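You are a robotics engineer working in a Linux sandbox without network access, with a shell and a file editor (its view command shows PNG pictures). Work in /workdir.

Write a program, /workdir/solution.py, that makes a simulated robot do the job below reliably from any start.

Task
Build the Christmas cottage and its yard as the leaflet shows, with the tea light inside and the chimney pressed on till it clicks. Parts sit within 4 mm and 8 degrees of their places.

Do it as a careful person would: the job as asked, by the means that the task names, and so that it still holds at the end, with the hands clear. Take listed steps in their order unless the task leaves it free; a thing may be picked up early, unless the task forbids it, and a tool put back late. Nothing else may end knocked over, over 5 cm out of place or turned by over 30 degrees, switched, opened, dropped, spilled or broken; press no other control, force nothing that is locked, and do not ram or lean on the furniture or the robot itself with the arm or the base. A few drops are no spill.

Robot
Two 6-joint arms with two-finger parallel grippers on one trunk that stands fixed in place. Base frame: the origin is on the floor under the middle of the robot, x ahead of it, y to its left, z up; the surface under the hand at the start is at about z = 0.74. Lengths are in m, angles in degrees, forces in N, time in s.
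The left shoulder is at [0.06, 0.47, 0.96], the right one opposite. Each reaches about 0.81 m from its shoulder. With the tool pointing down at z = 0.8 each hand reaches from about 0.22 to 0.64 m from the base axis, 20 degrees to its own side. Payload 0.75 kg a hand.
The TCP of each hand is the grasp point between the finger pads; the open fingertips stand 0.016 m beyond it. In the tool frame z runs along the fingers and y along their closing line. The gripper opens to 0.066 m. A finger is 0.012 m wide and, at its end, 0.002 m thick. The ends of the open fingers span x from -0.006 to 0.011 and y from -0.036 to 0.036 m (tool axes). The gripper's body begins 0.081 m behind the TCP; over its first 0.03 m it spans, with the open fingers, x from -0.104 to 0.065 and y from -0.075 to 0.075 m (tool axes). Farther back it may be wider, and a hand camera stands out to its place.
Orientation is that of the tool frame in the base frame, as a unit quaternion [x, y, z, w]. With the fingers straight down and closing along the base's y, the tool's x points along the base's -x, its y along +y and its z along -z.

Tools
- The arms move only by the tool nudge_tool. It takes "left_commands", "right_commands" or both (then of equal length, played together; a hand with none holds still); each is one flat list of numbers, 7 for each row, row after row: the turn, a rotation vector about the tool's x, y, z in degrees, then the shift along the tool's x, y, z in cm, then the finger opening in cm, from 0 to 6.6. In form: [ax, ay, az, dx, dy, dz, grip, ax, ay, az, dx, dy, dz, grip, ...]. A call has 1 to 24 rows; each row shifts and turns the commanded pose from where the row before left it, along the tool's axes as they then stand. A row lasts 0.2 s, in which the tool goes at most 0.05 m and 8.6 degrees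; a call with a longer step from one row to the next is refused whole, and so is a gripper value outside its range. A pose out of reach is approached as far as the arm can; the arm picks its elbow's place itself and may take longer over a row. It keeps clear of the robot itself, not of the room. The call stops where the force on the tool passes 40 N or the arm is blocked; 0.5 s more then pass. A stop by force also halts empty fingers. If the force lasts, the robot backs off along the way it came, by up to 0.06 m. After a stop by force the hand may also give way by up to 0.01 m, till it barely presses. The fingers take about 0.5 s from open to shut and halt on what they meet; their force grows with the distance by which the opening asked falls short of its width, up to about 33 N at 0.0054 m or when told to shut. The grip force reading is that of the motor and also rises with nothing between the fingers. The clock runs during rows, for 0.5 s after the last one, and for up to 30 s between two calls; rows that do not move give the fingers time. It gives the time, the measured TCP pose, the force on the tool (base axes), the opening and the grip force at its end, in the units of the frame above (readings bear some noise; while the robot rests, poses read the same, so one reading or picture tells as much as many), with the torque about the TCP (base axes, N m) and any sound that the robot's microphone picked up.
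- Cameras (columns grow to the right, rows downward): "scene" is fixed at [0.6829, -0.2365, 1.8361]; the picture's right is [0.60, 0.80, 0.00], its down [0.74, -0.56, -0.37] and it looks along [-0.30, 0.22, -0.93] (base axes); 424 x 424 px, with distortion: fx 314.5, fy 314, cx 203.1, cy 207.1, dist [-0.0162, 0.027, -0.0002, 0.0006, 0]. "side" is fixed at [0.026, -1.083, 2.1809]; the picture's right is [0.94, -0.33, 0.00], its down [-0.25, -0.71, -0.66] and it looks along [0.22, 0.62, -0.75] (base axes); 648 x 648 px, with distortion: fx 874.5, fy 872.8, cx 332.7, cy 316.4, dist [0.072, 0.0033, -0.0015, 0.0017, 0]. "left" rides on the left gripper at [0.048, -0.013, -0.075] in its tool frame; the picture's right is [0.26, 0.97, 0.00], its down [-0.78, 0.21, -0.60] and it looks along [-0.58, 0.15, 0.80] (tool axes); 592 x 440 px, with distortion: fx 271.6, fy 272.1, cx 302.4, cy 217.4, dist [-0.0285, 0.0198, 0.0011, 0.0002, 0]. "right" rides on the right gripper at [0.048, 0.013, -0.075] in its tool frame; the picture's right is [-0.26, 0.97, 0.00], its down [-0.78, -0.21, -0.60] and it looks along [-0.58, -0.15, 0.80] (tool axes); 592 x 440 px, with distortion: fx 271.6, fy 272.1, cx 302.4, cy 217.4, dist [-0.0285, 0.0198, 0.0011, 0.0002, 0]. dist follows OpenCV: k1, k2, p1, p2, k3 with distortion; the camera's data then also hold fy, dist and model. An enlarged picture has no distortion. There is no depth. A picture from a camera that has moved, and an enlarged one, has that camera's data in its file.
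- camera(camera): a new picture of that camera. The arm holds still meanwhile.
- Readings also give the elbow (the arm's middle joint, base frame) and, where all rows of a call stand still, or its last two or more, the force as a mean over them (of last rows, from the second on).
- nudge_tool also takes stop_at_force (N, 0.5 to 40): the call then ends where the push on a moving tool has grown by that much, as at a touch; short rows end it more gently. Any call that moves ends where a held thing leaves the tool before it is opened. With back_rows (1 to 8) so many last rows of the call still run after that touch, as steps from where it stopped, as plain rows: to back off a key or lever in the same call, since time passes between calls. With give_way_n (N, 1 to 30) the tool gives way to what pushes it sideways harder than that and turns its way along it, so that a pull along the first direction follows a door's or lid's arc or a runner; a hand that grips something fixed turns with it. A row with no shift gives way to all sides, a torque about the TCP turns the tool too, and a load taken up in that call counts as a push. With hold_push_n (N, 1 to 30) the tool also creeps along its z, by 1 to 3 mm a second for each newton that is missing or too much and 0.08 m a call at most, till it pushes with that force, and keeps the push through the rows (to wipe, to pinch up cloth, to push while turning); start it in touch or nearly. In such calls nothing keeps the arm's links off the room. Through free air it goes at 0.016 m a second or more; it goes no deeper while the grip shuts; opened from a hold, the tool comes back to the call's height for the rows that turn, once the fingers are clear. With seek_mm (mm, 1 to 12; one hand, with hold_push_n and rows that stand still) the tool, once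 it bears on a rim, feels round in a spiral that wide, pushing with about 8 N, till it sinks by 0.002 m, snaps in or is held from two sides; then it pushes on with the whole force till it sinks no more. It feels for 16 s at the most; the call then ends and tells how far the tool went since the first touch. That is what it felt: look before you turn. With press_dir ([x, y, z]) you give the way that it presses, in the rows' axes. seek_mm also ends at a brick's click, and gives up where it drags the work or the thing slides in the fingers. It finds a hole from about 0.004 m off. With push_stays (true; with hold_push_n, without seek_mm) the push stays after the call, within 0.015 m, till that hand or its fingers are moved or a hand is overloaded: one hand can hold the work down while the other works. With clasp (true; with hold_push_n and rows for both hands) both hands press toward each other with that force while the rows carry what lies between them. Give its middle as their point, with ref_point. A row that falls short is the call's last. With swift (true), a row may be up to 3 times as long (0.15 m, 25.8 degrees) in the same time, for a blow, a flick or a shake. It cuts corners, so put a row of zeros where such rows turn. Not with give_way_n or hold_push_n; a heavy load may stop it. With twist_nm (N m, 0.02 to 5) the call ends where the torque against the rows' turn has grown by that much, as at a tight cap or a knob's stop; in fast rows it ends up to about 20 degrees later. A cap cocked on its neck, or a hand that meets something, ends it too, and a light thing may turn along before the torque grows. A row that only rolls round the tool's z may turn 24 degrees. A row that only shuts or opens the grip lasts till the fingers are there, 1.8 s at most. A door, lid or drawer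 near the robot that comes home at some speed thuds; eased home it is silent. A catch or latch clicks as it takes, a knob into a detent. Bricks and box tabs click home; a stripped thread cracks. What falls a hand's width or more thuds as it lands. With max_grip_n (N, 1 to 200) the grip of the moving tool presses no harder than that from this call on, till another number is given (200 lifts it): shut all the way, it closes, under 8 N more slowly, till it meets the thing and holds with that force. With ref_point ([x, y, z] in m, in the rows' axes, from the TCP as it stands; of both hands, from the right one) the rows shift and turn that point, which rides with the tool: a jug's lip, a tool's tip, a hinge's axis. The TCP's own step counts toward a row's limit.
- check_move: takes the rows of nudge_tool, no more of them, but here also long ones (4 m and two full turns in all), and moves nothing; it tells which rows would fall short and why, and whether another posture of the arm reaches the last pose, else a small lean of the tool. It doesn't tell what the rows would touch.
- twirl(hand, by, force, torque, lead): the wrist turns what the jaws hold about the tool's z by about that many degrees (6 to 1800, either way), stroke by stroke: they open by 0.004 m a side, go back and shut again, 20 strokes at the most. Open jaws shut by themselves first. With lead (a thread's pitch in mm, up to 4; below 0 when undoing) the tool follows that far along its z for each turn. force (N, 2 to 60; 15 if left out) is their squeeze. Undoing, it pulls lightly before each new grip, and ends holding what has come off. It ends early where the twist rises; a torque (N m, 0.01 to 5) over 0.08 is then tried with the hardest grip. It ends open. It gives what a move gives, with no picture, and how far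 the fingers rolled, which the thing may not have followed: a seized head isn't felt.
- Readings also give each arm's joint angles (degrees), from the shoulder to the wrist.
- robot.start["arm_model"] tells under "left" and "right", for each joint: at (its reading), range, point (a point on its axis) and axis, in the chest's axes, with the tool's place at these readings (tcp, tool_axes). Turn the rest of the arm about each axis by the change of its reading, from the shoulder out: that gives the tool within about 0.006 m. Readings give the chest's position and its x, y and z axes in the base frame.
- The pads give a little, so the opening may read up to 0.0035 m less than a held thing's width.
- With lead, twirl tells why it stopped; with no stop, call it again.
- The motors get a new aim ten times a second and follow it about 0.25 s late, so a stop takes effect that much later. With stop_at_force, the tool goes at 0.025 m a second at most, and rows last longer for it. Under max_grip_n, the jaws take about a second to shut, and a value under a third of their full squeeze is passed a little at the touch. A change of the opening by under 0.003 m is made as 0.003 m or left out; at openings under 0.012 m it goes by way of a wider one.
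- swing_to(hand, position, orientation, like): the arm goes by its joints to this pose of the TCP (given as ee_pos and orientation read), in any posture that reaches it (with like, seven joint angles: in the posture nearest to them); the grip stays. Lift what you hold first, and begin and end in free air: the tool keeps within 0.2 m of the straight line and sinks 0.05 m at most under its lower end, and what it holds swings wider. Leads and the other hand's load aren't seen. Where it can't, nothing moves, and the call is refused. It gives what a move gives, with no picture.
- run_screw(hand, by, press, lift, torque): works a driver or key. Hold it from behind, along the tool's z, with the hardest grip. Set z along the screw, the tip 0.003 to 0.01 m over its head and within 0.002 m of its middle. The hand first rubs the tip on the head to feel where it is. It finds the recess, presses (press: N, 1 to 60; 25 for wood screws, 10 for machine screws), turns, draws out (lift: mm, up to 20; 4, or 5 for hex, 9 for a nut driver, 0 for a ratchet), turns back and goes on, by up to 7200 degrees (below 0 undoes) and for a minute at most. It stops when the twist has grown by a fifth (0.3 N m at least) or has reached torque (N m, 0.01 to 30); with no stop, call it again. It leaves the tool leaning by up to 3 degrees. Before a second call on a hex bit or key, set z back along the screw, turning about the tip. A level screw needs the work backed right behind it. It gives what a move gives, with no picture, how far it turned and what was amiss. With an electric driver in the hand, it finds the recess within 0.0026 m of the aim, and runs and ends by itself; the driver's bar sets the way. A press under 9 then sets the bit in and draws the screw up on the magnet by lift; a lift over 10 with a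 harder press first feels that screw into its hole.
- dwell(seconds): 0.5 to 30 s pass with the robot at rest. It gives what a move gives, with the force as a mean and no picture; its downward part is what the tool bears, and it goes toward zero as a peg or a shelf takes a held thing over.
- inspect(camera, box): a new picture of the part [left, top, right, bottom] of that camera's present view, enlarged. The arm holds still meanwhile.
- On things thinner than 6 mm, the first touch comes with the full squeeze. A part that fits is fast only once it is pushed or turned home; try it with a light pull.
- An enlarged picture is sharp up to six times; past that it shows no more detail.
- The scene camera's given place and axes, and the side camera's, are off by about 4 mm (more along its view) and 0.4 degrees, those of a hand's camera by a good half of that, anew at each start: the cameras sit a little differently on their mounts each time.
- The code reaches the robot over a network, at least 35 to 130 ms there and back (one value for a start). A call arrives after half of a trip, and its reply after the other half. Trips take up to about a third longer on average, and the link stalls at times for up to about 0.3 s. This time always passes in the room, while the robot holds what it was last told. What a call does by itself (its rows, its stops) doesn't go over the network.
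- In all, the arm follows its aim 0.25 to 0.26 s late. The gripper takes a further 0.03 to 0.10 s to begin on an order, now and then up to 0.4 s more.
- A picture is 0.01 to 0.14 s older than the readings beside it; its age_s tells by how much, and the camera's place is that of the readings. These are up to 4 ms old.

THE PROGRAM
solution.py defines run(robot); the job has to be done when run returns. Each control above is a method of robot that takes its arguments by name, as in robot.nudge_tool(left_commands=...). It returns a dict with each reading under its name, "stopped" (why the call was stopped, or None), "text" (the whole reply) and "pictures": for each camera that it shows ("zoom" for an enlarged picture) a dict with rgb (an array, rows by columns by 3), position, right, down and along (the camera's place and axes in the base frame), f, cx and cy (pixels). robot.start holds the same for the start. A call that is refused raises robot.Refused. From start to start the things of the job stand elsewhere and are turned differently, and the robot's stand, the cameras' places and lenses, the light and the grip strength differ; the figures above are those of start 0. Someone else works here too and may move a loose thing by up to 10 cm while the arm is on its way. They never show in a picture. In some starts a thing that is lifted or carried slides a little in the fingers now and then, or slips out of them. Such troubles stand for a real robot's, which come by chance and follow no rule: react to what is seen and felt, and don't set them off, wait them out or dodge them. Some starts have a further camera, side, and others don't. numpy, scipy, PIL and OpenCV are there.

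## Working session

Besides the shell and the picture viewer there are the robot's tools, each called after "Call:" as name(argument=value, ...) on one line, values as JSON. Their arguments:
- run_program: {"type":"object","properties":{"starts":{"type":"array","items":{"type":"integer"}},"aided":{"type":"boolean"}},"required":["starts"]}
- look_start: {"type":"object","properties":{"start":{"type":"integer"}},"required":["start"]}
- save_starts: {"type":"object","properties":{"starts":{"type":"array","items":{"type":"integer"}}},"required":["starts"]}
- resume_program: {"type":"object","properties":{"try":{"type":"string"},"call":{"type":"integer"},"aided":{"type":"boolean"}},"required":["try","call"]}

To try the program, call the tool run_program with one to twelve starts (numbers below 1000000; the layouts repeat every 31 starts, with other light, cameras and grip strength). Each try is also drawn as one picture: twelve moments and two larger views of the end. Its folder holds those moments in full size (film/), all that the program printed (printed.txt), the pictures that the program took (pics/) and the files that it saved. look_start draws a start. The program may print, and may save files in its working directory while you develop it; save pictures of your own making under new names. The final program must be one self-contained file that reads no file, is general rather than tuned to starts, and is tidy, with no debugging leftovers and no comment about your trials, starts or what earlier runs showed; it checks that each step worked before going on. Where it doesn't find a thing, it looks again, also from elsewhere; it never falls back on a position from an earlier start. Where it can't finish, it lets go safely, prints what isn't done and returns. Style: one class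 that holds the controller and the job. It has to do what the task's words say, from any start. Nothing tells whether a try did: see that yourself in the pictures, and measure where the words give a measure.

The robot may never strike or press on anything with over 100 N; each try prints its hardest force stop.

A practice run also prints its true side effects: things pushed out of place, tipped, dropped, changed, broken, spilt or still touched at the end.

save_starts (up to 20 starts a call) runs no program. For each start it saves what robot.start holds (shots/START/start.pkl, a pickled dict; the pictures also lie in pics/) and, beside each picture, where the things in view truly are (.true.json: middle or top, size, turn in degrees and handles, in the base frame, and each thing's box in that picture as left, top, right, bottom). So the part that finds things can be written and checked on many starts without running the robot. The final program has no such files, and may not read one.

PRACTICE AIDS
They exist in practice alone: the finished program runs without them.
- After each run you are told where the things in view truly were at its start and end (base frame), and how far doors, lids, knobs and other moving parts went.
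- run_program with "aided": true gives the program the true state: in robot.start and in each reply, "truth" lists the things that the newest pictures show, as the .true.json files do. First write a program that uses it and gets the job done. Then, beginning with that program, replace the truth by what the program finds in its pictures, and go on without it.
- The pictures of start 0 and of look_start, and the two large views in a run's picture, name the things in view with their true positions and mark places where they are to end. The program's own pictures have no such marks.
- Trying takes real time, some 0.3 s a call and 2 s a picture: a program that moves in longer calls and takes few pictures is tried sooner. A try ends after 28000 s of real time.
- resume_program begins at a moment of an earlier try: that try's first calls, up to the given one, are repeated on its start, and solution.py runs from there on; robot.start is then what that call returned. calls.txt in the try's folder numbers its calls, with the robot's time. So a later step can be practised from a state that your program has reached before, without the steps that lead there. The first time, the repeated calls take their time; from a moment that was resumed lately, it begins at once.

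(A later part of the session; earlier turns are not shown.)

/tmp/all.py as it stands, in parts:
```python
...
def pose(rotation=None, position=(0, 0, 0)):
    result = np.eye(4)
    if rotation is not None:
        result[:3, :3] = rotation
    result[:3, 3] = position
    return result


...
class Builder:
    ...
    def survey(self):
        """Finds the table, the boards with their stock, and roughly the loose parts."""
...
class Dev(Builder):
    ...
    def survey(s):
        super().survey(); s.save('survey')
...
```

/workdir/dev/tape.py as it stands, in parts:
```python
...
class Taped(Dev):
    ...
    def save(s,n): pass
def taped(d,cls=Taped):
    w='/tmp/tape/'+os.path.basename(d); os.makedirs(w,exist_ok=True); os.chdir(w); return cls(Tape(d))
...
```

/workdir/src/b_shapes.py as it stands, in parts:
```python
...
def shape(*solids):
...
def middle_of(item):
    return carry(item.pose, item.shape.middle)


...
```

```bash
cd /workdir; cat src/g_handle.py
```

```text
    # ------------------------------------------------------------ handling a part

    def confirm(self, arms, focus, close=None):
        """Looks, and gives up the step if a thing of the focus is not where it should be."""
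        for name in self.look(arms, focus, close):
            if not self.things[name].holder:
                self.things[name].sure = False
            raise Trouble(f"the {name} is not where it was expected")

    def close_on(self, arm, item, grip):
        """Shuts the fingers on a part, which they centre between them."""
        middle = pose(None, PADS)
        off = twist_between(middle, inverse(arm.tool) @ item.pose @ grip.pose @ middle) * [1, 0, 1, 0, 1, 0]
        self.set_grip(arm, 0, max_grip_n=grip.squeeze)
        self.log("closed", item.name, arm.opening * 1e3, grip.width * 1e3, off * U)
        askew = 0.014 if grip.rank < 0 else 0.012 * abs(grip.lean) * DEG
        if not max(grip.width - 0.009, 0.0012) < arm.opening < grip.width + 0.006 + askew:
            item.faults[grip.rank] += 1
            self.set_grip(arm, grip.opening)
            return False
        if item.holder:
            item.holder.load = None
        item.hold, item.holder, item.grip, item.parent = twisted(middle, off) @ inverse(grip.pose @ middle), arm, grip, None
        arm.load, item.done, item.setbacks = item, False, 0
        self.refresh()
        self.rebind(item, self.slopes(None, 0 * Z), spread_of(0.2, 0.5))
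        self.unsettle(item, 1.2)
        return True

    def reach_for(self, item, link, back=Z):
        """Takes the open fingers round a part, from above or from another direction; while in doubt, it looks again."""
        arm, within = link.arm, link.grip.pose
        arm.grip, item.pose = link.opening, link.frame
        try:
            self.travel(arm, shifted(item.pose @ within, 0.045 * back), room=[item.pose @ within])
            self.confirm([arm], [item.parent, item] if item.parent else [item], skin_of(item))
        except Trouble:
            item.faults[link.grip.rank] += 1 if item.sure else 0.4
            raise
        for distance, pace in ((0.016, 0.015), (0.006, 0.01), (0, 0.006)):
            self.move(arm, shifted(item.pose @ within, distance * back), pace)
            apart = (self.slopes(item, arm.tool[:3, 3]) - self.slopes(arm, arm.tool[:3, 3]))[:3]
            if np.trace(apart @ self.spread @ apart.T) > (2 * MM) ** 2:
                self.log("AGAIN", np.sqrt(np.trace(apart @ self.spread @ apart.T)) * 1e3, arm.joints / DEG)
                self.look([arm], [], skin_of(item))
            if distance < 0.01 and link.opening - link.grip.width < 4 * MM:
                self.settle(arm, shifted(item.pose @ within, distance * back), 0.7 * MM)
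        self.settle(arm, item.pose @ within, 1.8 * MM, 2)

    def take(self, item, link, back=Z):
        """Grips a part and lifts it."""
        arm, parent = link.arm, item.parent
        self.reach_for(item, link, back)
        if parent:
            self.unsettle(parent, 2)
        if not self.close_on(arm, item, altered(link.grip, opening=link.opening)):
            item.sure = False
            raise Trouble(f"the fingers missed the {item.name}")
        self.move(arm, shifted(arm.tool, 0.02 * Z), pace=0.008, rest=0, free=False)
        housed = parent is self.things["base"]
        self.move(arm, shifted(arm.tool, max(0.025, housed * PARTS[item.kind].entry) * Z), pace=0.015, rest=2)
        if link.grip.lean:                                    # the fingers may or may not have pressed the part straight
            item.hold = inverse(swivelled(inverse(item.hold), -X * link.grip.lean / 2))
            self.refresh()
            self.unsettle(item, 4)
            self.look([arm], [item], skin_of(item))
            self.log("FETCH", item.name, link.grip.lean, twist_between(np.eye(4), inverse(item.grip.pose) @ inverse(item.hold)) * U, arm.opening * 1e3)

    def scoop(self, item):
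        """Takes a wall that has fallen over."""
        best, obstacles = Record(cost=np.inf), self.others()
        for grip, arm in product(fallen_grips(item), self.arms.values()):
            tool = item.pose @ grip.pose
            cost = grip.cost + self.strain(arm, backed(tool, 0.045), tool, shifted(tool, 0.09 * Z))
            stages = (arm_things(arm.hand, backed(tool, back), grip.opening) for back in (0.002, 0.02, 0.045))
            if cost < best.cost and all(gap(pieces[:2], obstacles, MM) >= grip.room
                                        and gap(pieces[2:], obstacles, 0.008) >= 0.008 for pieces in stages):
                best = Record(cost=cost, arm=arm, frame=item.pose, opening=grip.opening, grip=grip)
        if best.cost == np.inf:
            raise Trouble(f"no finger gets under the {item.name}")
        self.log("SCOOP", best.arm.hand, best.cost, best.opening, best.grip.straight[:3, 3] * 1e3, (item.pose @ best.grip.pose)[:3, 2], item.pose[:3, 1])
        self.take(item, best, -(item.pose @ best.grip.pose)[:3, 2])
        item.hold = inverse(best.grip.straight)
        self.move(best.arm, shifted(best.arm.tool, 0.045 * Z), pace=0.015, rest=2)
        self.unsettle(item, 3)
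        self.look([best.arm], [item], skin_of(item))

    def hand_over(self, item, meeting):
        """Passes the held part to the other hand."""
        giver, taker, opening = item.holder, self.partner(item.holder), item.grip.opening
        item.hold, taker.grip = meeting.hold, meeting.grip.opening
        self.travel(giver, meeting.frame @ inverse(item.hold))
        if not self.route(taker, backed(meeting.frame @ meeting.grip.pose, 0.06), 0.012):  # it is trapped behind the giver
            self.withdraw(giver)
            self.withdraw(taker)
            self.travel(giver, meeting.frame @ inverse(item.hold))
        self.travel(taker, backed(item.pose @ meeting.grip.pose, 0.06), alone=True)
        self.unsettle(item, 2)
        self.confirm([giver, taker], [item], skin_of(item))
        self.move(taker, backed(item.pose @ meeting.grip.pose, 0.025), pace=0.015)
        self.look([taker], [item])
        self.move(taker, backed(item.pose @ meeting.grip.pose, 0.008), pace=0.01)
        self.move(taker, item.pose @ meeting.grip.pose, pace=0.006)
        self.settle(taker, item.pose @ meeting.grip.pose, 1.5 * MM, 3)
        passed = self.close_on(taker, item, meeting.grip)
        if passed:
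            self.set_grip(giver, opening)
        leaving = giver if passed else taker
        self.move(leaving, backed(leaving.tool, 0.06), pace=0.015, rest=2)
        if not passed:
            raise Trouble(f"the other hand missed the {item.name}")
        self.confirm([giver, taker], [item], skin_of(item))

    def fit_in(self, item, parent, link):
        """Sets the held part into its seat and lets it go. The other hand watches."""
        arm, helper, entry = item.holder, self.partner(item.holder), PARTS[item.kind].entry
        spot, base = inverse(parent.pose) @ link.frame, self.things["base"]
        bearers = [base, parent] if parent.name == "roof" else [parent]
        feet = item.shape.skin[item.shape.skin[:, 2] < item.shape.skin[:, 2].min() + MM]
        wide = np.ptp(feet[:, 0]) > 0.05 and item.kind not in FLAT_FOOTED

        def over(height, aside=0 * Z):
            return shifted(parent.pose @ spot, height * Z + aside) @ inverse(item.hold)

        def error():
            return twist_between(parent.pose @ spot, item.pose)

        def entered():
            heights = (carry(item.pose, feet) - carry(parent.pose @ spot, feet))[:, 2]
            return error()[2] < max(entry - 0.0035, 0.0025) and (item.kind in FLAT_FOOTED or heights.max() < entry - 0.002)

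        def look(close=False, size=0):
            mouth = carry(shifted(parent.pose @ spot, entry * Z), item.shape.skin[item.shape.skin[:, 2] < 0.02])
            for bearer in bearers:
                self.unsettle(bearer, min(size, 0.7))
            self.unsettle(item, size)
            self.confirm(watchers, bearers + [item], np.vstack([mouth, skin_of(item)]) if close else None)

        self.travel(arm, over(entry + 0.03), room=[over(0)])
        busy = [piece for height in (0, entry + 0.03) for piece in arm_things(arm.hand, over(height), link.opening)]
        views = self.viewpoints(helper, [moved(item, shifted(link.frame, height * Z)) for height in (entry, 0)],
                                link.frame[:3, 3] + (entry + feet[0, 2]) * Z, 0.2, over(0)[:3, 1], busy)
        watchers = [helper, arm] if self.watch_from(views, alone=True) else [arm]
        look(size=2)
        link = self.easiest(arm, item, [parent.pose @ spot], self.held_grip(item), entry + 0.01, np.inf)
        if not link:
            raise Trouble(f"the {item.name} sits badly in the fingers")
        drift = 0 * Z
        for attempt in range(12):
            closing = unit(arm.tool[:3, 1] * [1, 1, 0])
            aside = np.sqrt(max(attempt - 2, 0)) * MM * (1.2 * np.cos(2.4 * attempt) * np.cross(Z, closing)
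                                                         + 0.7 * np.sin(2.4 * attempt) * closing)
            self.move(arm, over(entry + 0.013), pace=0.01, rest=2)
            if attempt % 4 == 0:
                look(close=True)
            for height in (0.008, 0.003):
                self.move(arm, over(entry + height, aside - drift), pace=0.005)
            self.log("hover", error() * U)
            self.move(arm, over(entry - 0.0015, aside - drift), pace=0.003, free=False)
            self.log("touch", error() * U)
            drift += 0.25 * (error()[:3] - aside) * [1, 1, 0]
            self.press(arm, arm.aim, 4, -0.5 * MM * Z)
            self.log("press", error() * U, 4)
            depth = (entry - error()[2]) / MM
            if (1.8 < depth < 4.5 if wide else depth > 1.2 and not entered()) and norm(error()[:2]) < 1.8 * MM + norm(aside):
                self.press(arm, arm.aim, 2.5, -2.5 * MM * Z)
                self.log("press", error() * U, 10)
                if item.kind == "post" and not entered():
                    self.wiggle(item, entered)
            sunk = entered()
            if sunk and wide:
                look(size=1.5)
                self.log("level", error() * U)
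            if entered() and self.lower(arm, over, error, look) or self.fast(item):
                break
            self.move(arm, shifted(arm.tool, (entry + 0.02 - error()[2]) * Z), pace=0.008, rest=0, free=False)
            if sunk or attempt % 4 == 1:
                look(size=1)
        else:
            raise Trouble(f"the {item.name} doesn't go in")
        self.let_go(arm, link.opening, parent)
        for bearer in bearers:
            self.unsettle(bearer, 1)
        self.confirm(watchers, bearers + [item], skin_of(item))
        if item.kind == "post":
            self.find_grooves(item, [watcher.view for watcher in watchers])
        self.log("RESULT", item.name, error() * U, *self.notes)

    def wiggle(self, item, entered):
        """Turns a post that is pressed into its socket's mouth to and fro; the turn at which it sinks is the square one."""
        arm, start, before = item.holder, item.holder.aim, item.pose
        for spin in np.array([2.5, -2.5, 4.5, -4.5]) * DEG:
            self.press(arm, start, 0, spin * np.cross(Z, (arm.tool - item.pose)[:3, 3]), spin)
            self.log("wiggle", spin / DEG, twist_between(before, item.pose) * U)
            if entered():
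                item.hold = item.hold @ pose(turn(-Z * twist_between(before, item.pose)[5]))
                self.refresh()
                break

    def lower(self, arm, over, error, look):
        """Lowers a part that has begun to go in; tells whether it can be let go.

        A post that is cocked in its socket slides home when the fingers open; pulled out, it might lift the base.
        """
        kind = PARTS[arm.load.kind]
        jams, enough = 0, (0.0015, 0.004, 0.005) if kind.round else (0.0015, 0.002, kind.entry / 4)
        while jams < 3:
            height = error()[2] - 0.012 if error()[2] > 0.016 else -0.002 - 0.0015 * jams
            self.move(arm, over(height), pace=0.006, free=False)
            self.log("lower", height * 1e3, error() * U)
            if height < 0 or error()[2] > height + 0.004:
                look(size=0.7)
                self.log("lowered", error() * U)
                if error()[2] < enough[jams]:
                    return True
                if norm(error()[3:]) > 5 * DEG and not kind.round:
                    break
                jams += 1
        return arm.load.kind == "post" and error()[2] < kind.entry - 0.004

    def fast(self, item):
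        """Whether this is the chimney, and it has clicked onto the roof."""
        return self.clicked and item is self.things["chimney"]

    def press_home(self, item, roof):
        """Presses the chimney down with the shut fingers, ever harder, till it is heard to click."""
        top, roof.done = item.shape.skin[:, 2].max(), False
        grips = [Record(pose=grip_pose(Z * (top + 0.006), 0, 0, tilt), width=0, opening=0.006)
                 for tilt in (0, 15, -15, 30, -30, 45, -45)]
        links = [self.easiest(arm, item, ways_round(item.pose, 24), grip, 0.04) for arm in self.arms.values() for grip in grips]
        if not any(links):
            raise Trouble(f"the {item.name} can't be pressed")
        link = min(filter(None, links), key=lambda link: link.cost - 40 * (link.frame @ link.grip.pose)[2, 2] ** 2)
        arm, within = link.arm, inverse(item.pose) @ link.frame @ link.grip.pose
        arm.grip = 0.04
        self.travel(arm, shifted(item.pose @ within, 0.035 * Z), room=[item.pose @ within])
        self.confirm([arm], [self.things["base"], item], skin_of(item))
        arm.grip = 0.004
        for height in (0.01, 0, -0.007):
            self.move(arm, shifted(item.pose @ within, height * Z), pace=0.006, free=height >= 0)
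        start, shift = arm.aim, 0 * Z
        for force in (5, 10, 15, 20, 25, 29):
            shift += (item.pose @ within - arm.tool)[:3, 3] * [1, 1, 0]
            reply = self.press(arm, start, force, shift)
            self.log("home", force, (inverse(item.pose) @ arm.tool @ inverse(within))[:3, 3] * 1e3, reply[arm.hand + "_ft_force"])
            if self.clicked or reply["stopped"] or carry(arm.tool, 0.017 * Z)[2] < item.pose[2, 3] + top - 0.01:
                break
        self.press(arm, start, 0, 0 * Z)
        arm.grip = 0.04
        self.move(arm, shifted(item.pose @ within, 0.035 * Z), pace=0.012, rest=2, free=False)
        self.check_roof(arm)

    def check_roof(self, arm):
        """Looks where the base, the roof and the chimney are, after the hand has been at them."""
        focus = [self.things[name] for name in ("base", "roof", "chimney")]
        for item in focus:
            self.unsettle(item, 1.5)
        self.confirm([arm], focus, skin_of(focus[1]))
        self.log("HOME", difference("roof", focus[0].pose @ flat(0, 35, 62), focus[1].pose) * U, difference("chimney", focus[1].pose @ flat(0, 0, 60.5), focus[2].pose) * U)

    def slide_roof(self, roof, base, spot):
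        """Slides the roof back along its ridge, by the chimney that is fast on it."""
        chimney = self.things["chimney"]
        plan = self.plan_for(chimney, chimney.pose)
        if not plan:
            raise Trouble("the roof can't be set straight")
        arm = plan.start.arm
        self.reach_for(chimney, plan.start)
        shift = (base.pose @ spot - roof.pose)[:3, 3] * [1, 1, 0]
        off = (chimney.pose @ plan.start.grip.pose - arm.tool)[:3, 3] @ arm.tool[:3, 1]
        goal = shifted(arm.tool, shift + off * arm.tool[:3, 1] + MM * Z)
        self.set_grip(arm, 0, max_grip_n=10)
        self.move(arm, goal, pace=0.004)
        self.settle(arm, goal, 0.8 * MM, 3)
        self.log("SLIDE", shift * 1e3, twist_between(goal, arm.tool) * U)
        self.relocate(roof, shifted(roof.pose, shift), SEATED, base)
        self.set_grip(arm, plan.start.opening)
        self.move(arm, shifted(arm.tool, 0.045 * Z), pace=0.012, rest=2)
        self.check_roof(arm)

    def set_down(self, item, link):
        """Puts the held part down on level ground, and sees how it comes to rest."""
        arm = item.holder
        self.travel(arm, shifted(link.frame, 0.04 * Z) @ inverse(item.hold), room=[link.frame @ inverse(item.hold)])
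        self.unsettle(item, 2)
        self.look([arm], [item], skin_of(item))
        for height in (0.012, -0.001):
            self.move(arm, shifted(link.frame, height * Z) @ inverse(item.hold), pace=0.006, free=height > 0)
        self.let_go(arm, link.opening)
        item.sure = not self.look([arm], [item], skin_of(item)) and link.frame[2, 2] > 0.999
        self.locate(item)

    def release(self, arm):
        """Lowers the held part where it is, till it or the hand is about to touch something, and lets it go."""
        tool = arm.tool
        while gap(self.bulk(arm, tool), self.obstacles(arm), 0.003) >= 0.003 and self.strain(arm, tool) < np.inf:
            tool = shifted(tool, -0.003 * Z)
        self.move(arm, tool, pace=0.01)
        self.let_go(arm, arm.load.grip.opening)

    def let_go(self, arm, opening, parent=None):
        """Opens the fingers and draws them up, clear of the part."""
        item = self.unload(arm, spread_of(1.5, 2), parent)
        self.set_grip(arm, opening)
        rise = skin_of(item)[:, 2].max() - carry(arm.tool, PADS)[2] + 0.025
        self.move(arm, shifted(arm.tool, min(rise, 0.04) * Z), pace=0.012, rest=2)
```

```bash
cd /workdir; export OMP_NUM_THREADS=1; P=runs/063_start191/pics; dev/show v/a.png 4 330 $P/024_zoom.png $P/028_zoom.png $P/030_zoom.png $P/074_scene.png $P/124_zoom.png $P/128_zoom.png $P/130_zoom.png $P/129_scene.png; cat dev/t127.py; cat dev/pl4.py; cat dev/dv.py; grep -n "tree" src/b_shapes.py
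```

```text
from tape import *
class T(Taped):
    def spot(s,item,shots,wrong=()): s.all=shots
d=[x for x in tapes() if x.endswith('start'+sys.argv[1])][-1]; print(d)
b=taped(d,T); b.keep=False; b.survey(); P=np.array([eval(sys.argv[2])]); M=MATERIAL[sys.argv[3]]
print(b.fixed[0].shape.solids[0].low)
ims=[]
for h in b.all:
    for v in b.aimed(h).views[1:] or h.views:
        px=project(v,P)[0]
        if not in_view(v,px): continue
        pr=evidence(v,b.others()); r=int(0.045*v.focal[0]/norm(P[0]-v.pose[:3,3]))
        g=cv2.resize(cv2.applyColorMap(((pr.gain[...,M].astype(float)+1)*127).astype(np.uint8),cv2.COLORMAP_JET)//(1+2*(pr.depth==0).astype(np.uint8))[...,None],tuple(v.size))
        ims.append(np.vstack([cv2.resize(cv2.getRectSubPix(x,(2*r,2*r),tuple(map(float,px))),(180,180)) for x in (v.rgb[...,::-1].astype(np.uint8),g)]))
cv2.imwrite('/workdir/v/a.png',np.hstack(ims))
for o in b.options(b.things[sys.argv[4]],b.all,P[0])[:4]: print(o.pose[:3,3]*1e3,o.pose[2,2],o.score*1e3,o.share)
from pl import *
from collections import Counter
b=load('../runs/023_start4/cp_failredtree*'); it=b.things['red tree']; seat=b.things['base'].pose@flat(103,55); arm=b.arms['left']
print([(t.name,(middle_of(t)*1e3).round().tolist()) for t in b.things.values() if t.name in('chimney','roof','tea light')])
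C=Counter()
for g in PARTS['red tree'].grips:
    if g.rank: continue
    for f in ways_round(seat,24):
        tool=f@g.pose
        if tool[2,2]>0.05: continue
        if b.strain(arm,tool)==np.inf or b.strain(arm,shifted(tool,.032*Z))==np.inf: C['reach']+=1; continue
        P=arm_things('left',tool,g.opening)
        hit=[o.name for o in b.others(it) if gap(P[2:],[o],.03)<=.008 or gap(P[:2],[o],.007)<=.001]+['self']*(gap(P[:2],[moved(it,f)],.007)<=.001)
        C[tuple(hit)]+=1
print(C.most_common(8))
b=load('../runs/023_start5/cp_failgreentree*'); why(b,'green tree','base',flat(-103,62)); it=b.things['green tree']; print(inverse(it.hold)[:3]*[1,1,1,1e3])
import sys,glob,pickle,json,time; sys.path.insert(0,'/workdir/dev')
from util import sheet
_s=''.join(open(f).read() for f in sorted(glob.glob('/workdir/src/*.py')))+'\n'+open('/workdir/dev/devkit.py').read()
open('/tmp/all.py','w').write(_s); exec(compile(_s,'/tmp/all.py','exec'))
def load(path):
    class Up(pickle.Unpickler):
        def persistent_load(p,k): return SHAPES.get(k)
    b=Dev.__new__(Dev); n,d=Up(open(sorted(glob.glob(path))[-1],'rb')).load(); vars(b).update(d); b.logf=sys.stdout; b.robot=Record(n=n,t=0)
    b.fixed=[fixture(f.shape.solids[0]) for f in b.fixed]
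    for t in b.things.values(): t.faults=Counter(getattr(t,'faults',[])); t.setbacks=getattr(t,'setbacks',0)
    for t in b.things.values():
        if hasattr(t,'grip'): t.grip.way=getattr(t.grip,'way',(0,0))
    return b
124:def tree(colour, radius, height):
130:YARD_HOLES = {"green tree": (-103, 62), "pink tree": (-100, -20), "red tree": (103, 55),
132:BOARD_HOLES = {"green tree": (-90, 95), "pink tree": (-5, 95), "red tree": (80, 95),
194:    "green tree": tree("green", 17.6, 105), "red tree": tree("red", 15.8, 85), "pink tree": tree("pink", 15.6, 68),
```

View /workdir/v/a.png

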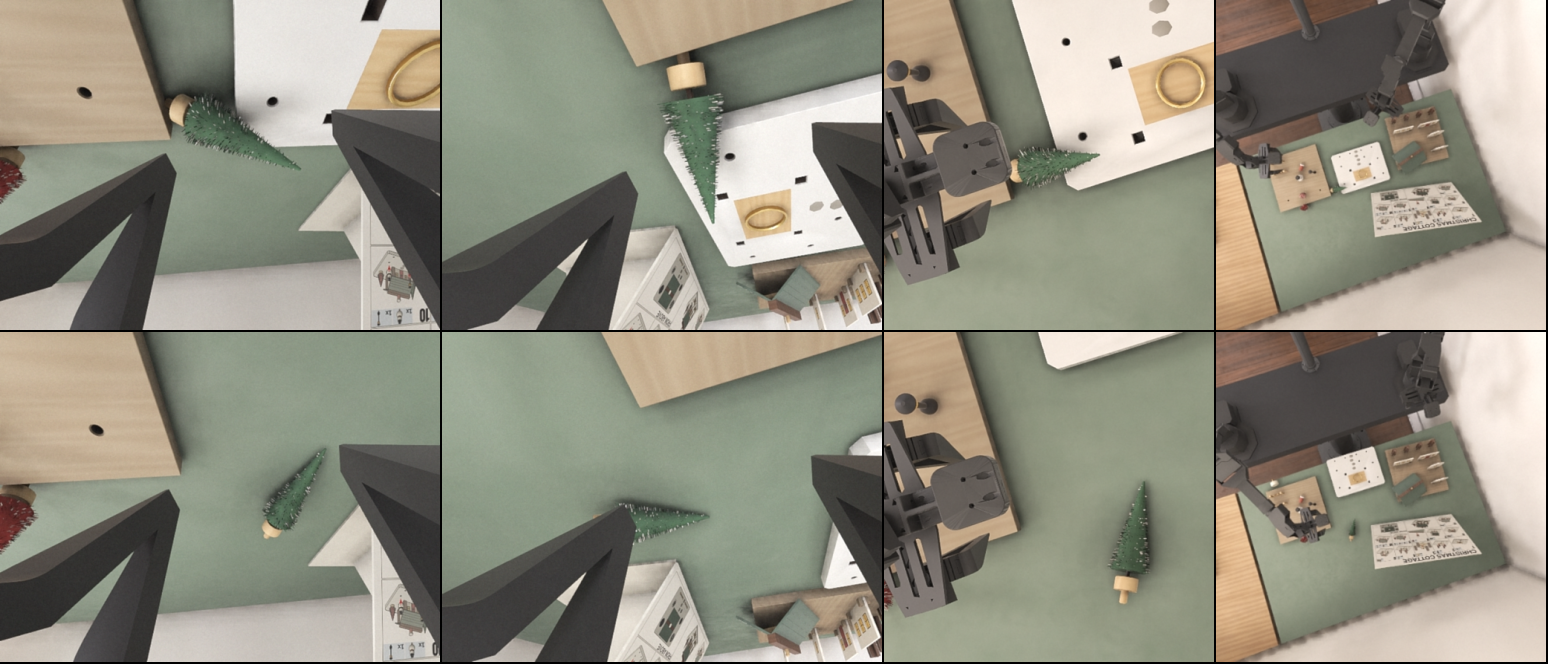

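```bash
cd /workdir; cat dev/tape.py; cat dev/exp19.py; cat dev/devkit.py; cat dev/pl.py; sed -n 85,200p src/b_shapes.py
```

```text
# replays the survey of a run from its saved pictures
from dv import *
import os
LENS={'left':pose(turn(np.array([-31.25,-24.0,72.45])*DEG),np.array([48.7,-12.65,-74.1])*MM),'right':pose(turn(np.array([-25.67,-33.4,100.8])*DEG),np.array([48.05,12.57,-75.8])*MM)}
def pic(f):
    d=json.load(open(f[:-3]+'json')); d['rgb']=cv2.imread(f)[...,::-1]; return d
class End(Exception): pass
class Tape:
    class Refused(Exception): pass
    def __init__(s,d):
        fs=sorted(glob.glob(d+'/pics/*.png'),key=lambda f:int(os.path.basename(f).split('_')[0]))
        s.files=[f for f in fs if '/000_' not in f]; s.start=dict(s.reading(),pictures={h:pic(d+'/pics/000_%s.png'%h) for h in SIDE})
    def reading(s):
        r={'text':'','stopped':None}
        for h in SIDE:
            t=view_of(pic(next(f for f in s.files if f.endswith(h+'.png')))).pose@inverse(LENS[h])
            r.update({h+'_ee_pos':t[:3,3],h+'_orientation':Rotation.from_matrix(t[:3,:3]).as_quat(),h+'_opening':.066})
        return r
    def give(s,k):
        if not s.files[0].endswith(k+'.png'): raise End()
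        return {'pictures':{k:pic(s.files.pop(0))}}
    def camera(s,camera): return s.give(camera)
    def inspect(s,camera,box): return s.give('zoom')
class Taped(Dev):
    def outlook(s,index):
        if [f.split('_')[-1][:-4] for f in s.robot.r.files[:5]]!=['scene','zoom','zoom','left','right']: raise End()
        Builder.read(s,s.robot.r.reading()); s.log('OUTLOOK',index); s.shots=[s.overview(),*map(s.shoot,SIDE)]; return s.shots
    def save(s,n): pass
def taped(d,cls=Taped):
    w='/tmp/tape/'+os.path.basename(d); os.makedirs(w,exist_ok=True); os.chdir(w); return cls(Tape(d))
def tapes(): return [d for d in sorted(glob.glob('/workdir/runs/*')) if all(os.path.exists(d+'/pics/'+f) for f in('000_left.png','003_scene.png','008_scene.png','012_right.png'))]
if __name__=='__main__':
    b=taped(glob.glob('/workdir/runs/'+sys.argv[1])[0]); b.logf=sys.stdout
    try: b.survey()
    except (End,Trouble) as e: print(repr(e))
CAP=1900
def body(b): b.work()
import pickle,time,os,traceback
np.set_printoptions(precision=2,suppress=True,linewidth=200)
U=np.array([1e3]*3+[1/DEG]*3)
def draw(view,things,targets=None,scale=1,spacing=3):
    im=cv2.resize(np.clip(view.rgb[...,::-1],0,255).astype(np.uint8),None,fx=scale,fy=scale,interpolation=cv2.INTER_CUBIC)
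    e=outline(view,things,targets or things,spacing)
    if not len(e.points): return im
    off,sure=find_edges(view,e,2.5)
    for p,o,s in zip(project(view,e.points),off,sure):
        c=(0,255,0) if s>0.1 and abs(o)<1.6 else (255,0,255)
        q=np.round((p+0.5)*scale-0.5).astype(int); im[max(q[1],0):q[1]+1+(scale>1),max(q[0],0):q[0]+1+(scale>1)]=c
    return im
CAP=1450
def yaw_of(f): return np.arctan2(f[1,0],f[0,0])
class Counted:
    def __init__(s,robot): s.r=robot; s.start=robot.start; s.Refused=robot.Refused; s.n=0; s.truth={}; s.t=0; s.last=robot.start
    def __getattr__(s,name):
        f=getattr(s.r,name)
        def call(**k):
            s.n+=1
            if s.n>CAP: raise RuntimeError('call cap')
            r=f(**k); s.t=r.get('time_s',s.t); s.last=r; return r
        return call
class Dev(Builder):
    def __init__(s,robot):
        s.logf=open('log.txt','w'); s.notes=[]; s.moves=[]; s.k=0; s.t0=time.time(); s.keep=True
        if {'left','right'}<=set(robot.start.get('pictures') or ()): super().__init__(Counted(robot))
        else: s.robot=Counted(robot)
    def log(s,*a):
        print('[%d %.0fs]'%(s.robot.n,s.robot.t),*[('%.2f'%x if isinstance(x,float) else x) for x in a],file=s.logf,flush=True)
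    def note(s,t): s.notes=getattr(s,'notes',[])+[t]
    def send(s,arm,aims,rest=0,**o):
        before=(arm.aim.copy(),arm.joints.copy()); r=super().send(arm,aims,rest,**o)
        s.moves.append((arm.hand,before,aims,arm.aim.copy(),arm.joints.copy(),o,r['stopped'],s.robot.n))
        return r
    def seek(s,shots,item):
        before=item.pose; s.notes=[]; got=super().seek(shots,item)
        if s.notes:
            s.log('  seek#%d'%s.k,item.name,*s.notes,*(['->',difference(item.kind,before,item.pose)*U] if got else [])); s.notes=[]
            V=[s.aimed(h).views[-1] for h in shots]; cv2.imwrite('see/%03d.jpg'%s.k,np.hstack([draw(v,s.others(),[item])[:min(u.size[1] for u in V)] for v in V]),[1,90]); s.k+=1
        return got
    def build(s,name,*a):
        if getattr(s,'current','')!=name: s.current=name; s.log('=====',name,'%.0fs real'%(time.time()-s.t0))
        ok=super().build(name,*a)
        if ok: s.save(name)
        return ok
    def survey(s):
        super().survey(); s.save('survey')
    def draw_base(s,*a):
        ok=super().draw_base(*a); s.save('drag'); return ok
    def review(s):
        s.current='review'; s.log('=====','review'); return super().review()
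    def finish(s):
        s.save('finish'); s.log('GAVE UP' if s.left_of(STEPS) else 'ALL DONE',[x[0] for x in s.left_of(STEPS)]); super().finish()
    def recover(s):
        s.save('trouble'); super().recover()
    def doubt(s):
        s.log('  doubt'); super().doubt()
    def read(s,r):
        extra=[l for l in r['text'].split('\n') if not l.startswith(('time_s','left_','right_','chest','head pan','left joints','right joints','stops so far'))]
        if s.robot.n and extra: s.log('  reply',extra,*([r['left_ft_force'],r['right_ft_force']] if r['stopped'] else []))
        return super().read(r)
    def hand_over(s,item,meeting):
        super().hand_over(item,meeting); s.log('passed',item.name)
    def fit(s,shot,targets,others=None):
        r=super().fit(shot,targets,others); s.lastfit=(r,targets); s.fits=getattr(s,'fits',[])[-5:]+[(r,targets)]; return r
    def correct(s,slopes,expected,change,left):
        s.lastfit=next(f for f in s.fits if f[0].slopes is slopes); super().correct(slopes,expected,change,left)
    def observe(s,shot,targets,others=None):
        got=super().observe(shot,targets,others); r,T=s.lastfit; d=r.change.reshape(-1,6)*U
        s.log('  see#%d'%s.k,shot.camera[0],'sur %.1f'%np.sqrt(r.change@np.linalg.solve(r.expected,r.change)),' '.join('%s%s:%d/%d(%.1f)'%('' if got.get(t.name,0)>=.55 else '~',t.name[:4]+t.name[-1]*t.name[-1].isdigit(),f,n,norm(x[:3])) for t,f,n,x in zip(T,r.found,r.seen,d) if n>=12 and (t.holder or t.name in BOARDS or t.name==getattr(s,'current','') or f<.55*n)),
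              ' '.join('!%s:%.2f'%(t.name,got[t.name]) for t in targets if not any(t is u for u in T) and t.name in got))
        if s.keep:
            s.aimed(shot); os.makedirs('see',exist_ok=True)
            cv2.imwrite('see/%03d.jpg'%s.k,np.hstack([draw(v,others+targets if others else s.others(),targets)[:min(u.size[1] for u in shot.views)] for v in shot.views]),[1,90])
            if len(shot.views)>1 and shot.arm:
                v=shot.views[-1]; s.dump('see/%03d.pkl'%s.k,Record(view=Record(**{**vars(v),'rgb':cv2.imencode('.jpg',v.rgb.astype(np.uint8),[1,96])[1]}),things={n:moved(t,t.pose) for n,t in s.things.items()},fixed=s.fixed,held=[t.name for t in s.things.values() if t.holder]))
        s.k+=1
        return got
    def plan(s,item,*a,**k):
        t=time.process_time(); p=super().plan(item,*a,**k); tl=lambda g:'%d/r%d'%(np.degrees(np.arctan2(-g.pose[2,0],-g.pose[2,2])),g.rank)
        if p and not hasattr(p,'end'): s.log('PLAN',item.name,'%.1fs'%(time.process_time()-t),'makeshift',p.start.arm.hand,tl(p.start.grip),'lean',p.start.grip.lean,float(p.start.cost)); return p
        s.log('PLAN',item.name,'%.1fs'%(time.process_time()-t),*(('start',p.start.arm.hand,tl(p.start.grip),float(p.start.cost),'end',p.end.arm.hand,tl(p.end.grip),float(p.end.cost),'meet %s %.1f'%(tl(p.meeting.grip),p.meeting.cost) if p.meeting else 'STOP' if p.stopover else '','%s = %.1f'%((p.end.frame[:3,3]*1e3).round(),p.cost)) if p else ('none',)))
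        return p
    def pinpoint(s,item):
        before=item.pose; shots=super().pinpoint(item); s.aimed(shots[-1]); os.makedirs('see',exist_ok=True)
        cv2.imwrite('see/pin%03d.jpg'%s.k,np.hstack([draw(h.views[-1],s.others(),[item])[:424] for h in shots]),[1,90])
        s.log('PIN#%d'%s.k,item.name,item.sure,middle_of(item)*1e3,'tilt %.0f'%np.degrees(np.arccos(item.pose[2,2].clip(-1,1))),*getattr(s,'notes',[])); s.notes=[]
        s.k+=1
        if not item.sure: s.pin=(item.name,before,shots); s.save('pin'); del s.pin
        return shots
    def dump(s,path,obj):
        class P(pickle.Pickler):
            def persistent_id(p,o): return 'marks' if isinstance(o,np.ndarray) and o.ndim==2 and o.shape[1]==14 else next((k for k,v in SHAPES.items() if v is o),None) if isinstance(o,Record) and hasattr(o,'solids') else None
        with open(path,'wb') as f: P(f).dump(obj)
    def save(s,name):
        for a in s.arms.values(): a.view=None
        s.dump('cp_%s_%d.pkl'%(name.replace(' ',''),s.robot.n),(s.robot.n,{k:v for k,v in vars(s).items() if k not in('robot','logf','fits','lastfit')+('moves',)*(name!='end')}))
    def restore(s,path):
        class Up(pickle.Unpickler):
            def persistent_load(p,k): return SHAPES.get(k)
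        n,d=Up(open(path,'rb')).load(); d.pop('t0'); vars(s).update(d); s.robot.n=n
def truths(reply):
    t=reply.get('truth') or []
    return t['things'] if isinstance(t,dict) else t
def run(robot):
    b=Dev(robot)
    try: body(b)
    except Exception: traceback.print_exc(file=b.logf); print('EXC')
    b.save('end')
from dv import *
def why(b,name,parent,spot):
    it=b.things[name]; kind=PARTS[it.kind]; seat=b.things[parent].pose@spot
    print(name,middle_of(it)*1e3,'axis',it.pose[:3,2],'seat',seat[:3,3]*1e3)
    for arm in b.arms.values():
        for what,frames,rise in (('take',ways_round(it.pose,kind.turns if kind.round else 1),.04),('set',ways_round(seat,kind.turns),kind.entry+.02)):
            r=[(l.cost,np.degrees(np.arctan2(-g.pose[2,0],-g.pose[2,2])),g.rank) for g in kind.grips for l in [b.easiest(arm,it,frames,g,rise,12)] if l]
            print(' ',arm.hand,what,len(r),[('%.1f %d r%d'%x) for x in sorted(r)[:8]])
if __name__=='__main__':
    b=load(sys.argv[1]); 
    for n,p,s in STEPS:
        if n==sys.argv[2]: why(b,n,p,s)
def slab(material, outline, thickness):
    """A flat body, from its outline in x and z."""
    return solid(material, [(x, side * thickness / 2, z) for x, z in outline for side in (-1, 1)])


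def bounds(solids, skin):
    """Some bodies, points on their surface, and the balls and boxes round them."""
    middle = (skin.min(0) + skin.max(0)) / 2
    middles, radii, lows, highs = map(np.array, zip(*[(body.middle, body.radius, body.low, body.high) for body in solids]))
    return Record(solids=solids, skin=skin, middle=middle, radius=norm(skin - middle).max(),
                  middles=middles, radii=radii, lows=lows, highs=highs)


def shape(*solids):
    marks = np.vstack([body.marks for body in solids if body.traced] or [np.zeros((0, 14))])
    skin = np.vstack([body.corners for body in solids] + [body.marks[:, :3] for body in solids])
    skin = skin[np.unique(np.round(skin / (3 * MM)), axis=0, return_index=True)[1]]
    return Record(**vars(bounds(solids, skin)), points=marks[:, 0:3], along=marks[:, 3:6],
                  faces=(marks[:, 6:9], marks[:, 9:12]), length=marks[:, 12], material=marks[:, 13].astype(int),
                  lot=np.arange(len(marks)) * 0.6180339887 % 1, patches=patches(solids))


def plate(material, outline, thickness):
    """A board. Its sides are mostly in shade, and only the edges of its top are sharp."""
    return (solid(material, [(x, y, z) for x, y in outline for z in (-0.1, 0)]),
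            solid(material + " side", [(x, y, z) for x, y in outline for z in (-thickness, -0.1)], False))


def window(x, z, width=16.6, height=24.6):
    return [box(material, (x - width / 2 + rim, x + width / 2 - rim), (-depth, depth),
                (z - height / 2 + rim, z + height / 2 - rim)) for material, rim, depth in (("iron", 0, 2.1), ("pane", 1, 2.2))]


def flange(xs, ys):
    """A strip beside a post's groove, whose mouth flares."""
    return solid("walnut", [(x, y, z) for x in xs for y in ys for z in (0, 65)]
                 + [(np.sign(x) * max(abs(x), 4.4), np.sign(y) * max(abs(y), 4.4), 70) for x in xs for y in ys])


def tree(colour, radius, height):
    return shape(peg(3.5), lathe("pine", [(11, 0), (11, 13.5)]), lathe("pine", [(2, 13.5), (2, 18.5)], sides=6),
                 lathe(colour, [(radius, 18.5), (1.5, height)]))


SOCKETS = [(-53, -2), (53, -2), (53, 72), (-53, 72)]
YARD_HOLES = {"green tree": (-103, 62), "pink tree": (-100, -20), "red tree": (103, 55),
              "snowman": (92, -35), "lamp": (-35, -48)}
BOARD_HOLES = {"green tree": (-90, 95), "pink tree": (-5, 95), "red tree": (80, 95),
               "snowman": (-15, 0), "lamp": (-90, 0)}
CLIPS = [(-105, -50), (-25, -50), (25, -50), (105, -50), (-109, 10), (-61, 10), (-109, 85), (-61, 85)]
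OUTLINE = [(sx * x, sy * y) for x, y in ((130, 94), (122, 102)) for sx in (-1, 1) for sy in (-1, 1)]
SQUARE = [(x, y) for x in (-135, 135) for y in (-140, 140)]
STONE = [(10.3 * np.sin(a), -8 * np.cos(a)) for a in np.arange(7) * 2 * np.pi / 7]

FINGER = np.array([(x, y, z) for xs, ys, z in (((-3, 10), (-0.5, 2.5), 17.5), ((-19, 24), (2, 21), -32),
                                               ((-26, 33), (3, 29), -58), ((-22, 28), (3, 29), -90))
                   for x in xs for y in ys])
FINGERTIP = np.array([(-1.2, 0, 17.2), (8.8, 0, 17.2), (-1.2, 1.4, 17.2), (8.8, 1.4, 17.2),
                      (-17.3, 4.2, -30), (22.3, 4.2, -30), (-17.3, 19.8, -30), (18.75, 19.8, -30)])


def fingertip(side):
    body = solid("tip", FINGERTIP * [1, side, 1])
    body.marks = body.marks[body.marks[:, 2] > -24 * MM]
    return shape(body)


SHAPES = {
    "finger": shape(solid("hand", FINGER, False)),
    "other finger": shape(solid("hand", FINGER * [1, -1, 1], False)),
    "fingertip": fingertip(1), "other fingertip": fingertip(-1),
    "palm": shape(box("hand", (-28, 30), (-76, 76), (-135, -81), False),
                  box("hand", (-106, -28), (-25, 25), (-165, -88), False),
                  box("hand", (-35, 35), (-36, 36), (-240, -135), False)),
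    "lens": shape(box("hand", (30, 67), (-29, 29), (-102, -68), False)),
    "forearm": shape(box("hand", (-32, 32), (-32, 32), (-330, 30), False)),
    "backdrop": shape(box("table", (-900, 900), (-900, 900), (200, 220), False)),
    "base": shape(
        *plate("snow", OUTLINE, 20),
        box("floor", (-44, 44), (7, 63), (0, 0.1)),
        lathe("brass", [(23.5, 0), (23.5, 5)], 0, 35),
        *[solid("stone", [(x + u, y + v, z) for u, v in STONE for z in (0, 0.1)])
          for x, y in ((2, -20), (-2, -42), (2, -64), (-2, -86))],
        *[socket(x, y) for x, y in SOCKETS],
        *[bore(3.8, x, y) for x, y in YARD_HOLES.values()],
        *[bore(3.4, x, -86) for x in (-86, -30, 30, 86)]),
    "rack": shape(*plate("board", SQUARE, 18), *[socket(x, -110) for x in (-100, -34, 32, 98)],
                  *[box("board", (x - 5, x + 5), (y + 2.4 * side, y + 8.4 * side), (0, 15), False)
                    for x, y in CLIPS for side in (-1, 1)]),
    "board": shape(*plate("board", SQUARE, 18),
                   *[bore(3.8, x, y) for x, y in BOARD_HOLES.values()],
                   *[bore(3.4, x, y) for x in (47, 103) for y in (-50, -105)]),
    "post": shape(box("walnut", (-9, 4), (-9, 4), (0, 70)), flange((4, 9), (-9, -2.4)), flange((-9, -2.4), (4, 9)),
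                  flange((2.4, 9), (2.4, 9)), box("pine", (-4.9, 4.9), (-4.9, 4.9), (-15, 0))),
    "gable": shape(slab("snow", [(-32.2, 0), (32.2, 0), (32.2, 83), (0, 108.2), (-32.2, 83)], 4),
                   *window(0, 37), *window(0, 77.7, 13.6, 13.6)),
    "window wall": shape(box("snow", (-48, 48), (-2, 2), (0, 70)),
                         *[body for x in (-28, 0, 28) for body in window(x, 37)]),
    "door wall": shape(box("snow", (-48, 48), (-2, 2), (0, 70)), box("door", (-11, 11), (-2.5, 2.5), (1.5, 47.5)),
                       *[body for x in (-29, 29) for body in window(x, 37)]),
    "roof": shape(*[solid("slate", [(x, side * y, z) for x in (-70, 70)
                                    for y, z in ((58.4, 0), (60.6, 3.5), (0, 50.7), (0, 45.5))])
                    for side in (-1, 1)],
                  box("walnut", (-70, 70), (-7, 7), (45.5, 60.5)),
                  lathe("pine", [(3.5, 60.5), (3.5, 71.5), (2.5, 72.5)], sides=16)),
    "chimney": shape(lathe("brick", [(8.5, 0), (8.5, 26.5)]), lathe("snow", [(10.5, 26.5), (10.5, 31)]),
                     lathe("hole", [(4, -0.1), (4, 0)], sides=12, traced=False)),
    "tea light": shape(lathe("wax", [(19, 0), (19, 18)]),
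                       lathe("flame", [(3, 18), (4.3, 24), (1, 36)], sides=12)),
    "green tree": tree("green", 17.6, 105), "red tree": tree("red", 15.8, 85), "pink tree": tree("pink", 15.6, 68),
    "snowman": shape(peg(3.5), ball("snow", 16, 15), ball("snow", 11.5, 38), lathe("red", [(10.5, 28), (10.5, 32)]),
                     lathe("iron", [(11, 47), (11, 49)]), lathe("iron", [(7, 49), (7.5, 60)])),
    "lamp": shape(peg(3.5, material="iron"), lathe("iron", [(8, 0), (7, 12), (3, 18)]),
                  lathe("iron", [(2.7, 18), (2.7, 60.2)], sides=12), lathe("flame", [(6, 60.2), (8.2, 76.2)]),
                  lathe("iron", [(9.5, 76.2), (9.5, 78.4), (1.5, 85)])),
    "fence": shape(*[box("pine", (x - 4.25, x + 4.25), (-4.25, 4.25), (0, 36)) for x in (-28, 28)],
```

```bash
cd /workdir; sed -n 205,345p src/b_shapes.py; cat > dev/t130.py <<'E'
from tape import *
from pl import why
class T(Taped):
    def spot(s,item,shots,wrong=()): s.all=shots
b=taped('/workdir/runs/063_start191'); b.keep=False
try: b.survey()
except (End,Trouble) as e: print(repr(e))
for n,t in b.things.items(): print(n,(middle_of(t)*1e3).round(),t.pose[:3,2],t.pose[:3,3]*1e3)
for f in b.fixed: print(f.shape.solids[0].low,f.shape.solids[0].high)
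Dev.save(b,'s191')
E
cd dev; OMP_NUM_THREADS=1 python t130.py 2>&1 | tail -40
```

```text
}


def thing(kind, frame, name=None):
    return Record(kind=kind, name=name or kind, shape=SHAPES[kind], pose=frame)


def fixture(body):
    """A part of the room. Only the points of other things are tried against it."""
    return Record(kind="room", name="room", pose=np.eye(4), shape=bounds([body], body.corners))


def moved(item, frame):
    return Record(kind=item.kind, name=item.name, shape=item.shape, pose=frame)


def fingers(tool, opening):
    return [thing("finger", tool @ pose(None, Y * opening / 2)),
            thing("other finger", tool @ pose(None, -Y * opening / 2))]


def arm_things(hand, tool, opening):
    """The fingers, the palm, the forearm and the camera of an arm whose tool is there."""
    wrist = tool[:3, 3] - HAND * tool[:3, 2]
    joints = joints_for(hand, tool)
    elbow = shoulder(hand) if joints is None else chain(hand, joints)[1][2]
    return fingers(tool, opening) + [thing("palm", tool), thing("forearm", pose(tip_over(Z, unit(wrist - elbow)), wrist)),
                                     thing("lens", tool)]


def skin_of(item):
    return carry(item.pose, item.shape.skin)


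def middle_of(item):
    return carry(item.pose, item.shape.middle)


def holes_of(item):
    """Where a thing's holes are, from its origin."""
    return np.array([item.pose[:3, :3] @ body.middle for body in item.shape.solids if body.material == MATERIAL["hole"]])


def gap(first, second, limit):
    """About how far apart two groups of things are, up to a limit."""
    middles, radii = np.reshape([middle_of(other) for other in second], (-1, 3)), [other.shape.radius for other in second]
    for one in first:
        for other, distance in zip(second, norm(middles - middle_of(one)) - radii - one.shape.radius):
            for hull, probe in ((one, other), (other, one)) if distance < limit else ():
                points = carry(inverse(hull.pose) @ probe.pose, probe.shape.skin).T.copy()
                boxes = np.all((points.min(1) < hull.shape.highs + limit) & (points.max(1) > hull.shape.lows - limit), 1)
                for body in compress(hull.shape.solids, boxes):
                    near = np.all((points < body.high[:, None] + limit) & (points > body.low[:, None] - limit), 0)
                    limit = outside(body, points.T[near]).min(initial=limit)
                    if limit <= 0:
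                        return limit
    return limit


base [519.  16. 753.] [-0. -0.  1.] [518.61  15.83 760.12]
board [ 463. -305.  749.] [ 0. -0.  1.] [ 463.06 -304.83  757.93]
snowman [ 464. -290.  782.] [0.01 0.   1.  ] [ 463.65 -289.78  757.92]
lamp [ 464. -215.  794.] [0. 0. 1.] [ 464.35 -214.68  757.95]
fence 1 [ 412. -379.  770.] [-0.  0.  1.] [ 411.94 -378.93  757.85]
fence 2 [ 357. -378.  770.] [-0. -0.  1.] [ 357.11 -378.2   757.95]
rack [467. 342. 756.] [-0. -0.  1.] [466.51 342.18 757.91]
post 1 [349. 254. 785.] [0. 0. 1.] [348.55 254.4  757.89]
post 2 [354. 320. 785.] [0. 0. 1.] [354.21 319.98 757.88]
post 3 [360. 386. 785.] [ 0. -0.  1.] [359.93 385.9  757.9 ]
post 4 [366. 452. 785.] [0. 0. 1.] [365.6  451.59 757.88]
gable 1 [484. 426. 812.] [-0.  0.  1.] [483.81 426.11 757.97]
gable 2 [558. 420. 812.] [-0.  0.  1.] [558.32 419.61 757.93]
door wall [422. 411. 793.] [-0.  0.  1.] [422.28 411.35 757.95]
window wall [411. 282. 793.] [-0.  0.  1.] [411.11 281.65 758.03]
roof [552. 271. 794.] [0. 0. 1.] [551.96 270.67 757.91]
green tree [ 589. -117.  771.] [0.23 0.86 0.46] [ 578.3  -156.74  749.77]
pink tree [ 559. -302.  786.] [0. 0. 1.] [ 558.68 -302.36  757.93]
red tree [ 617. -315.  789.] [-0.01 -0.    1.  ] [ 617.52 -314.48  752.03]
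tea light [ 284. -382.  766.] [-0.7  -0.15  0.7 ] [ 296.48 -379.01  753.58]
chimney [ 420. -269.  768.] [-0.77  0.63  0.03] [ 432.38 -278.82  767.33]
[ 0.27 -0.58  0.71] [1.2  0.62 0.74]
[0.   0.63 0.71] [1.2  0.72 1.34]
[-0.3  -0.62  0.79] [0.17 0.62 0.84]
[ 0.17 -1.18  0.71] [ 1.2  -0.6   0.74]
[ 0.17 -1.18  0.74] [ 1.2  -0.71  0.86]
[ 0.67 -0.05  0.74] [1.09 0.51 1.06]
```

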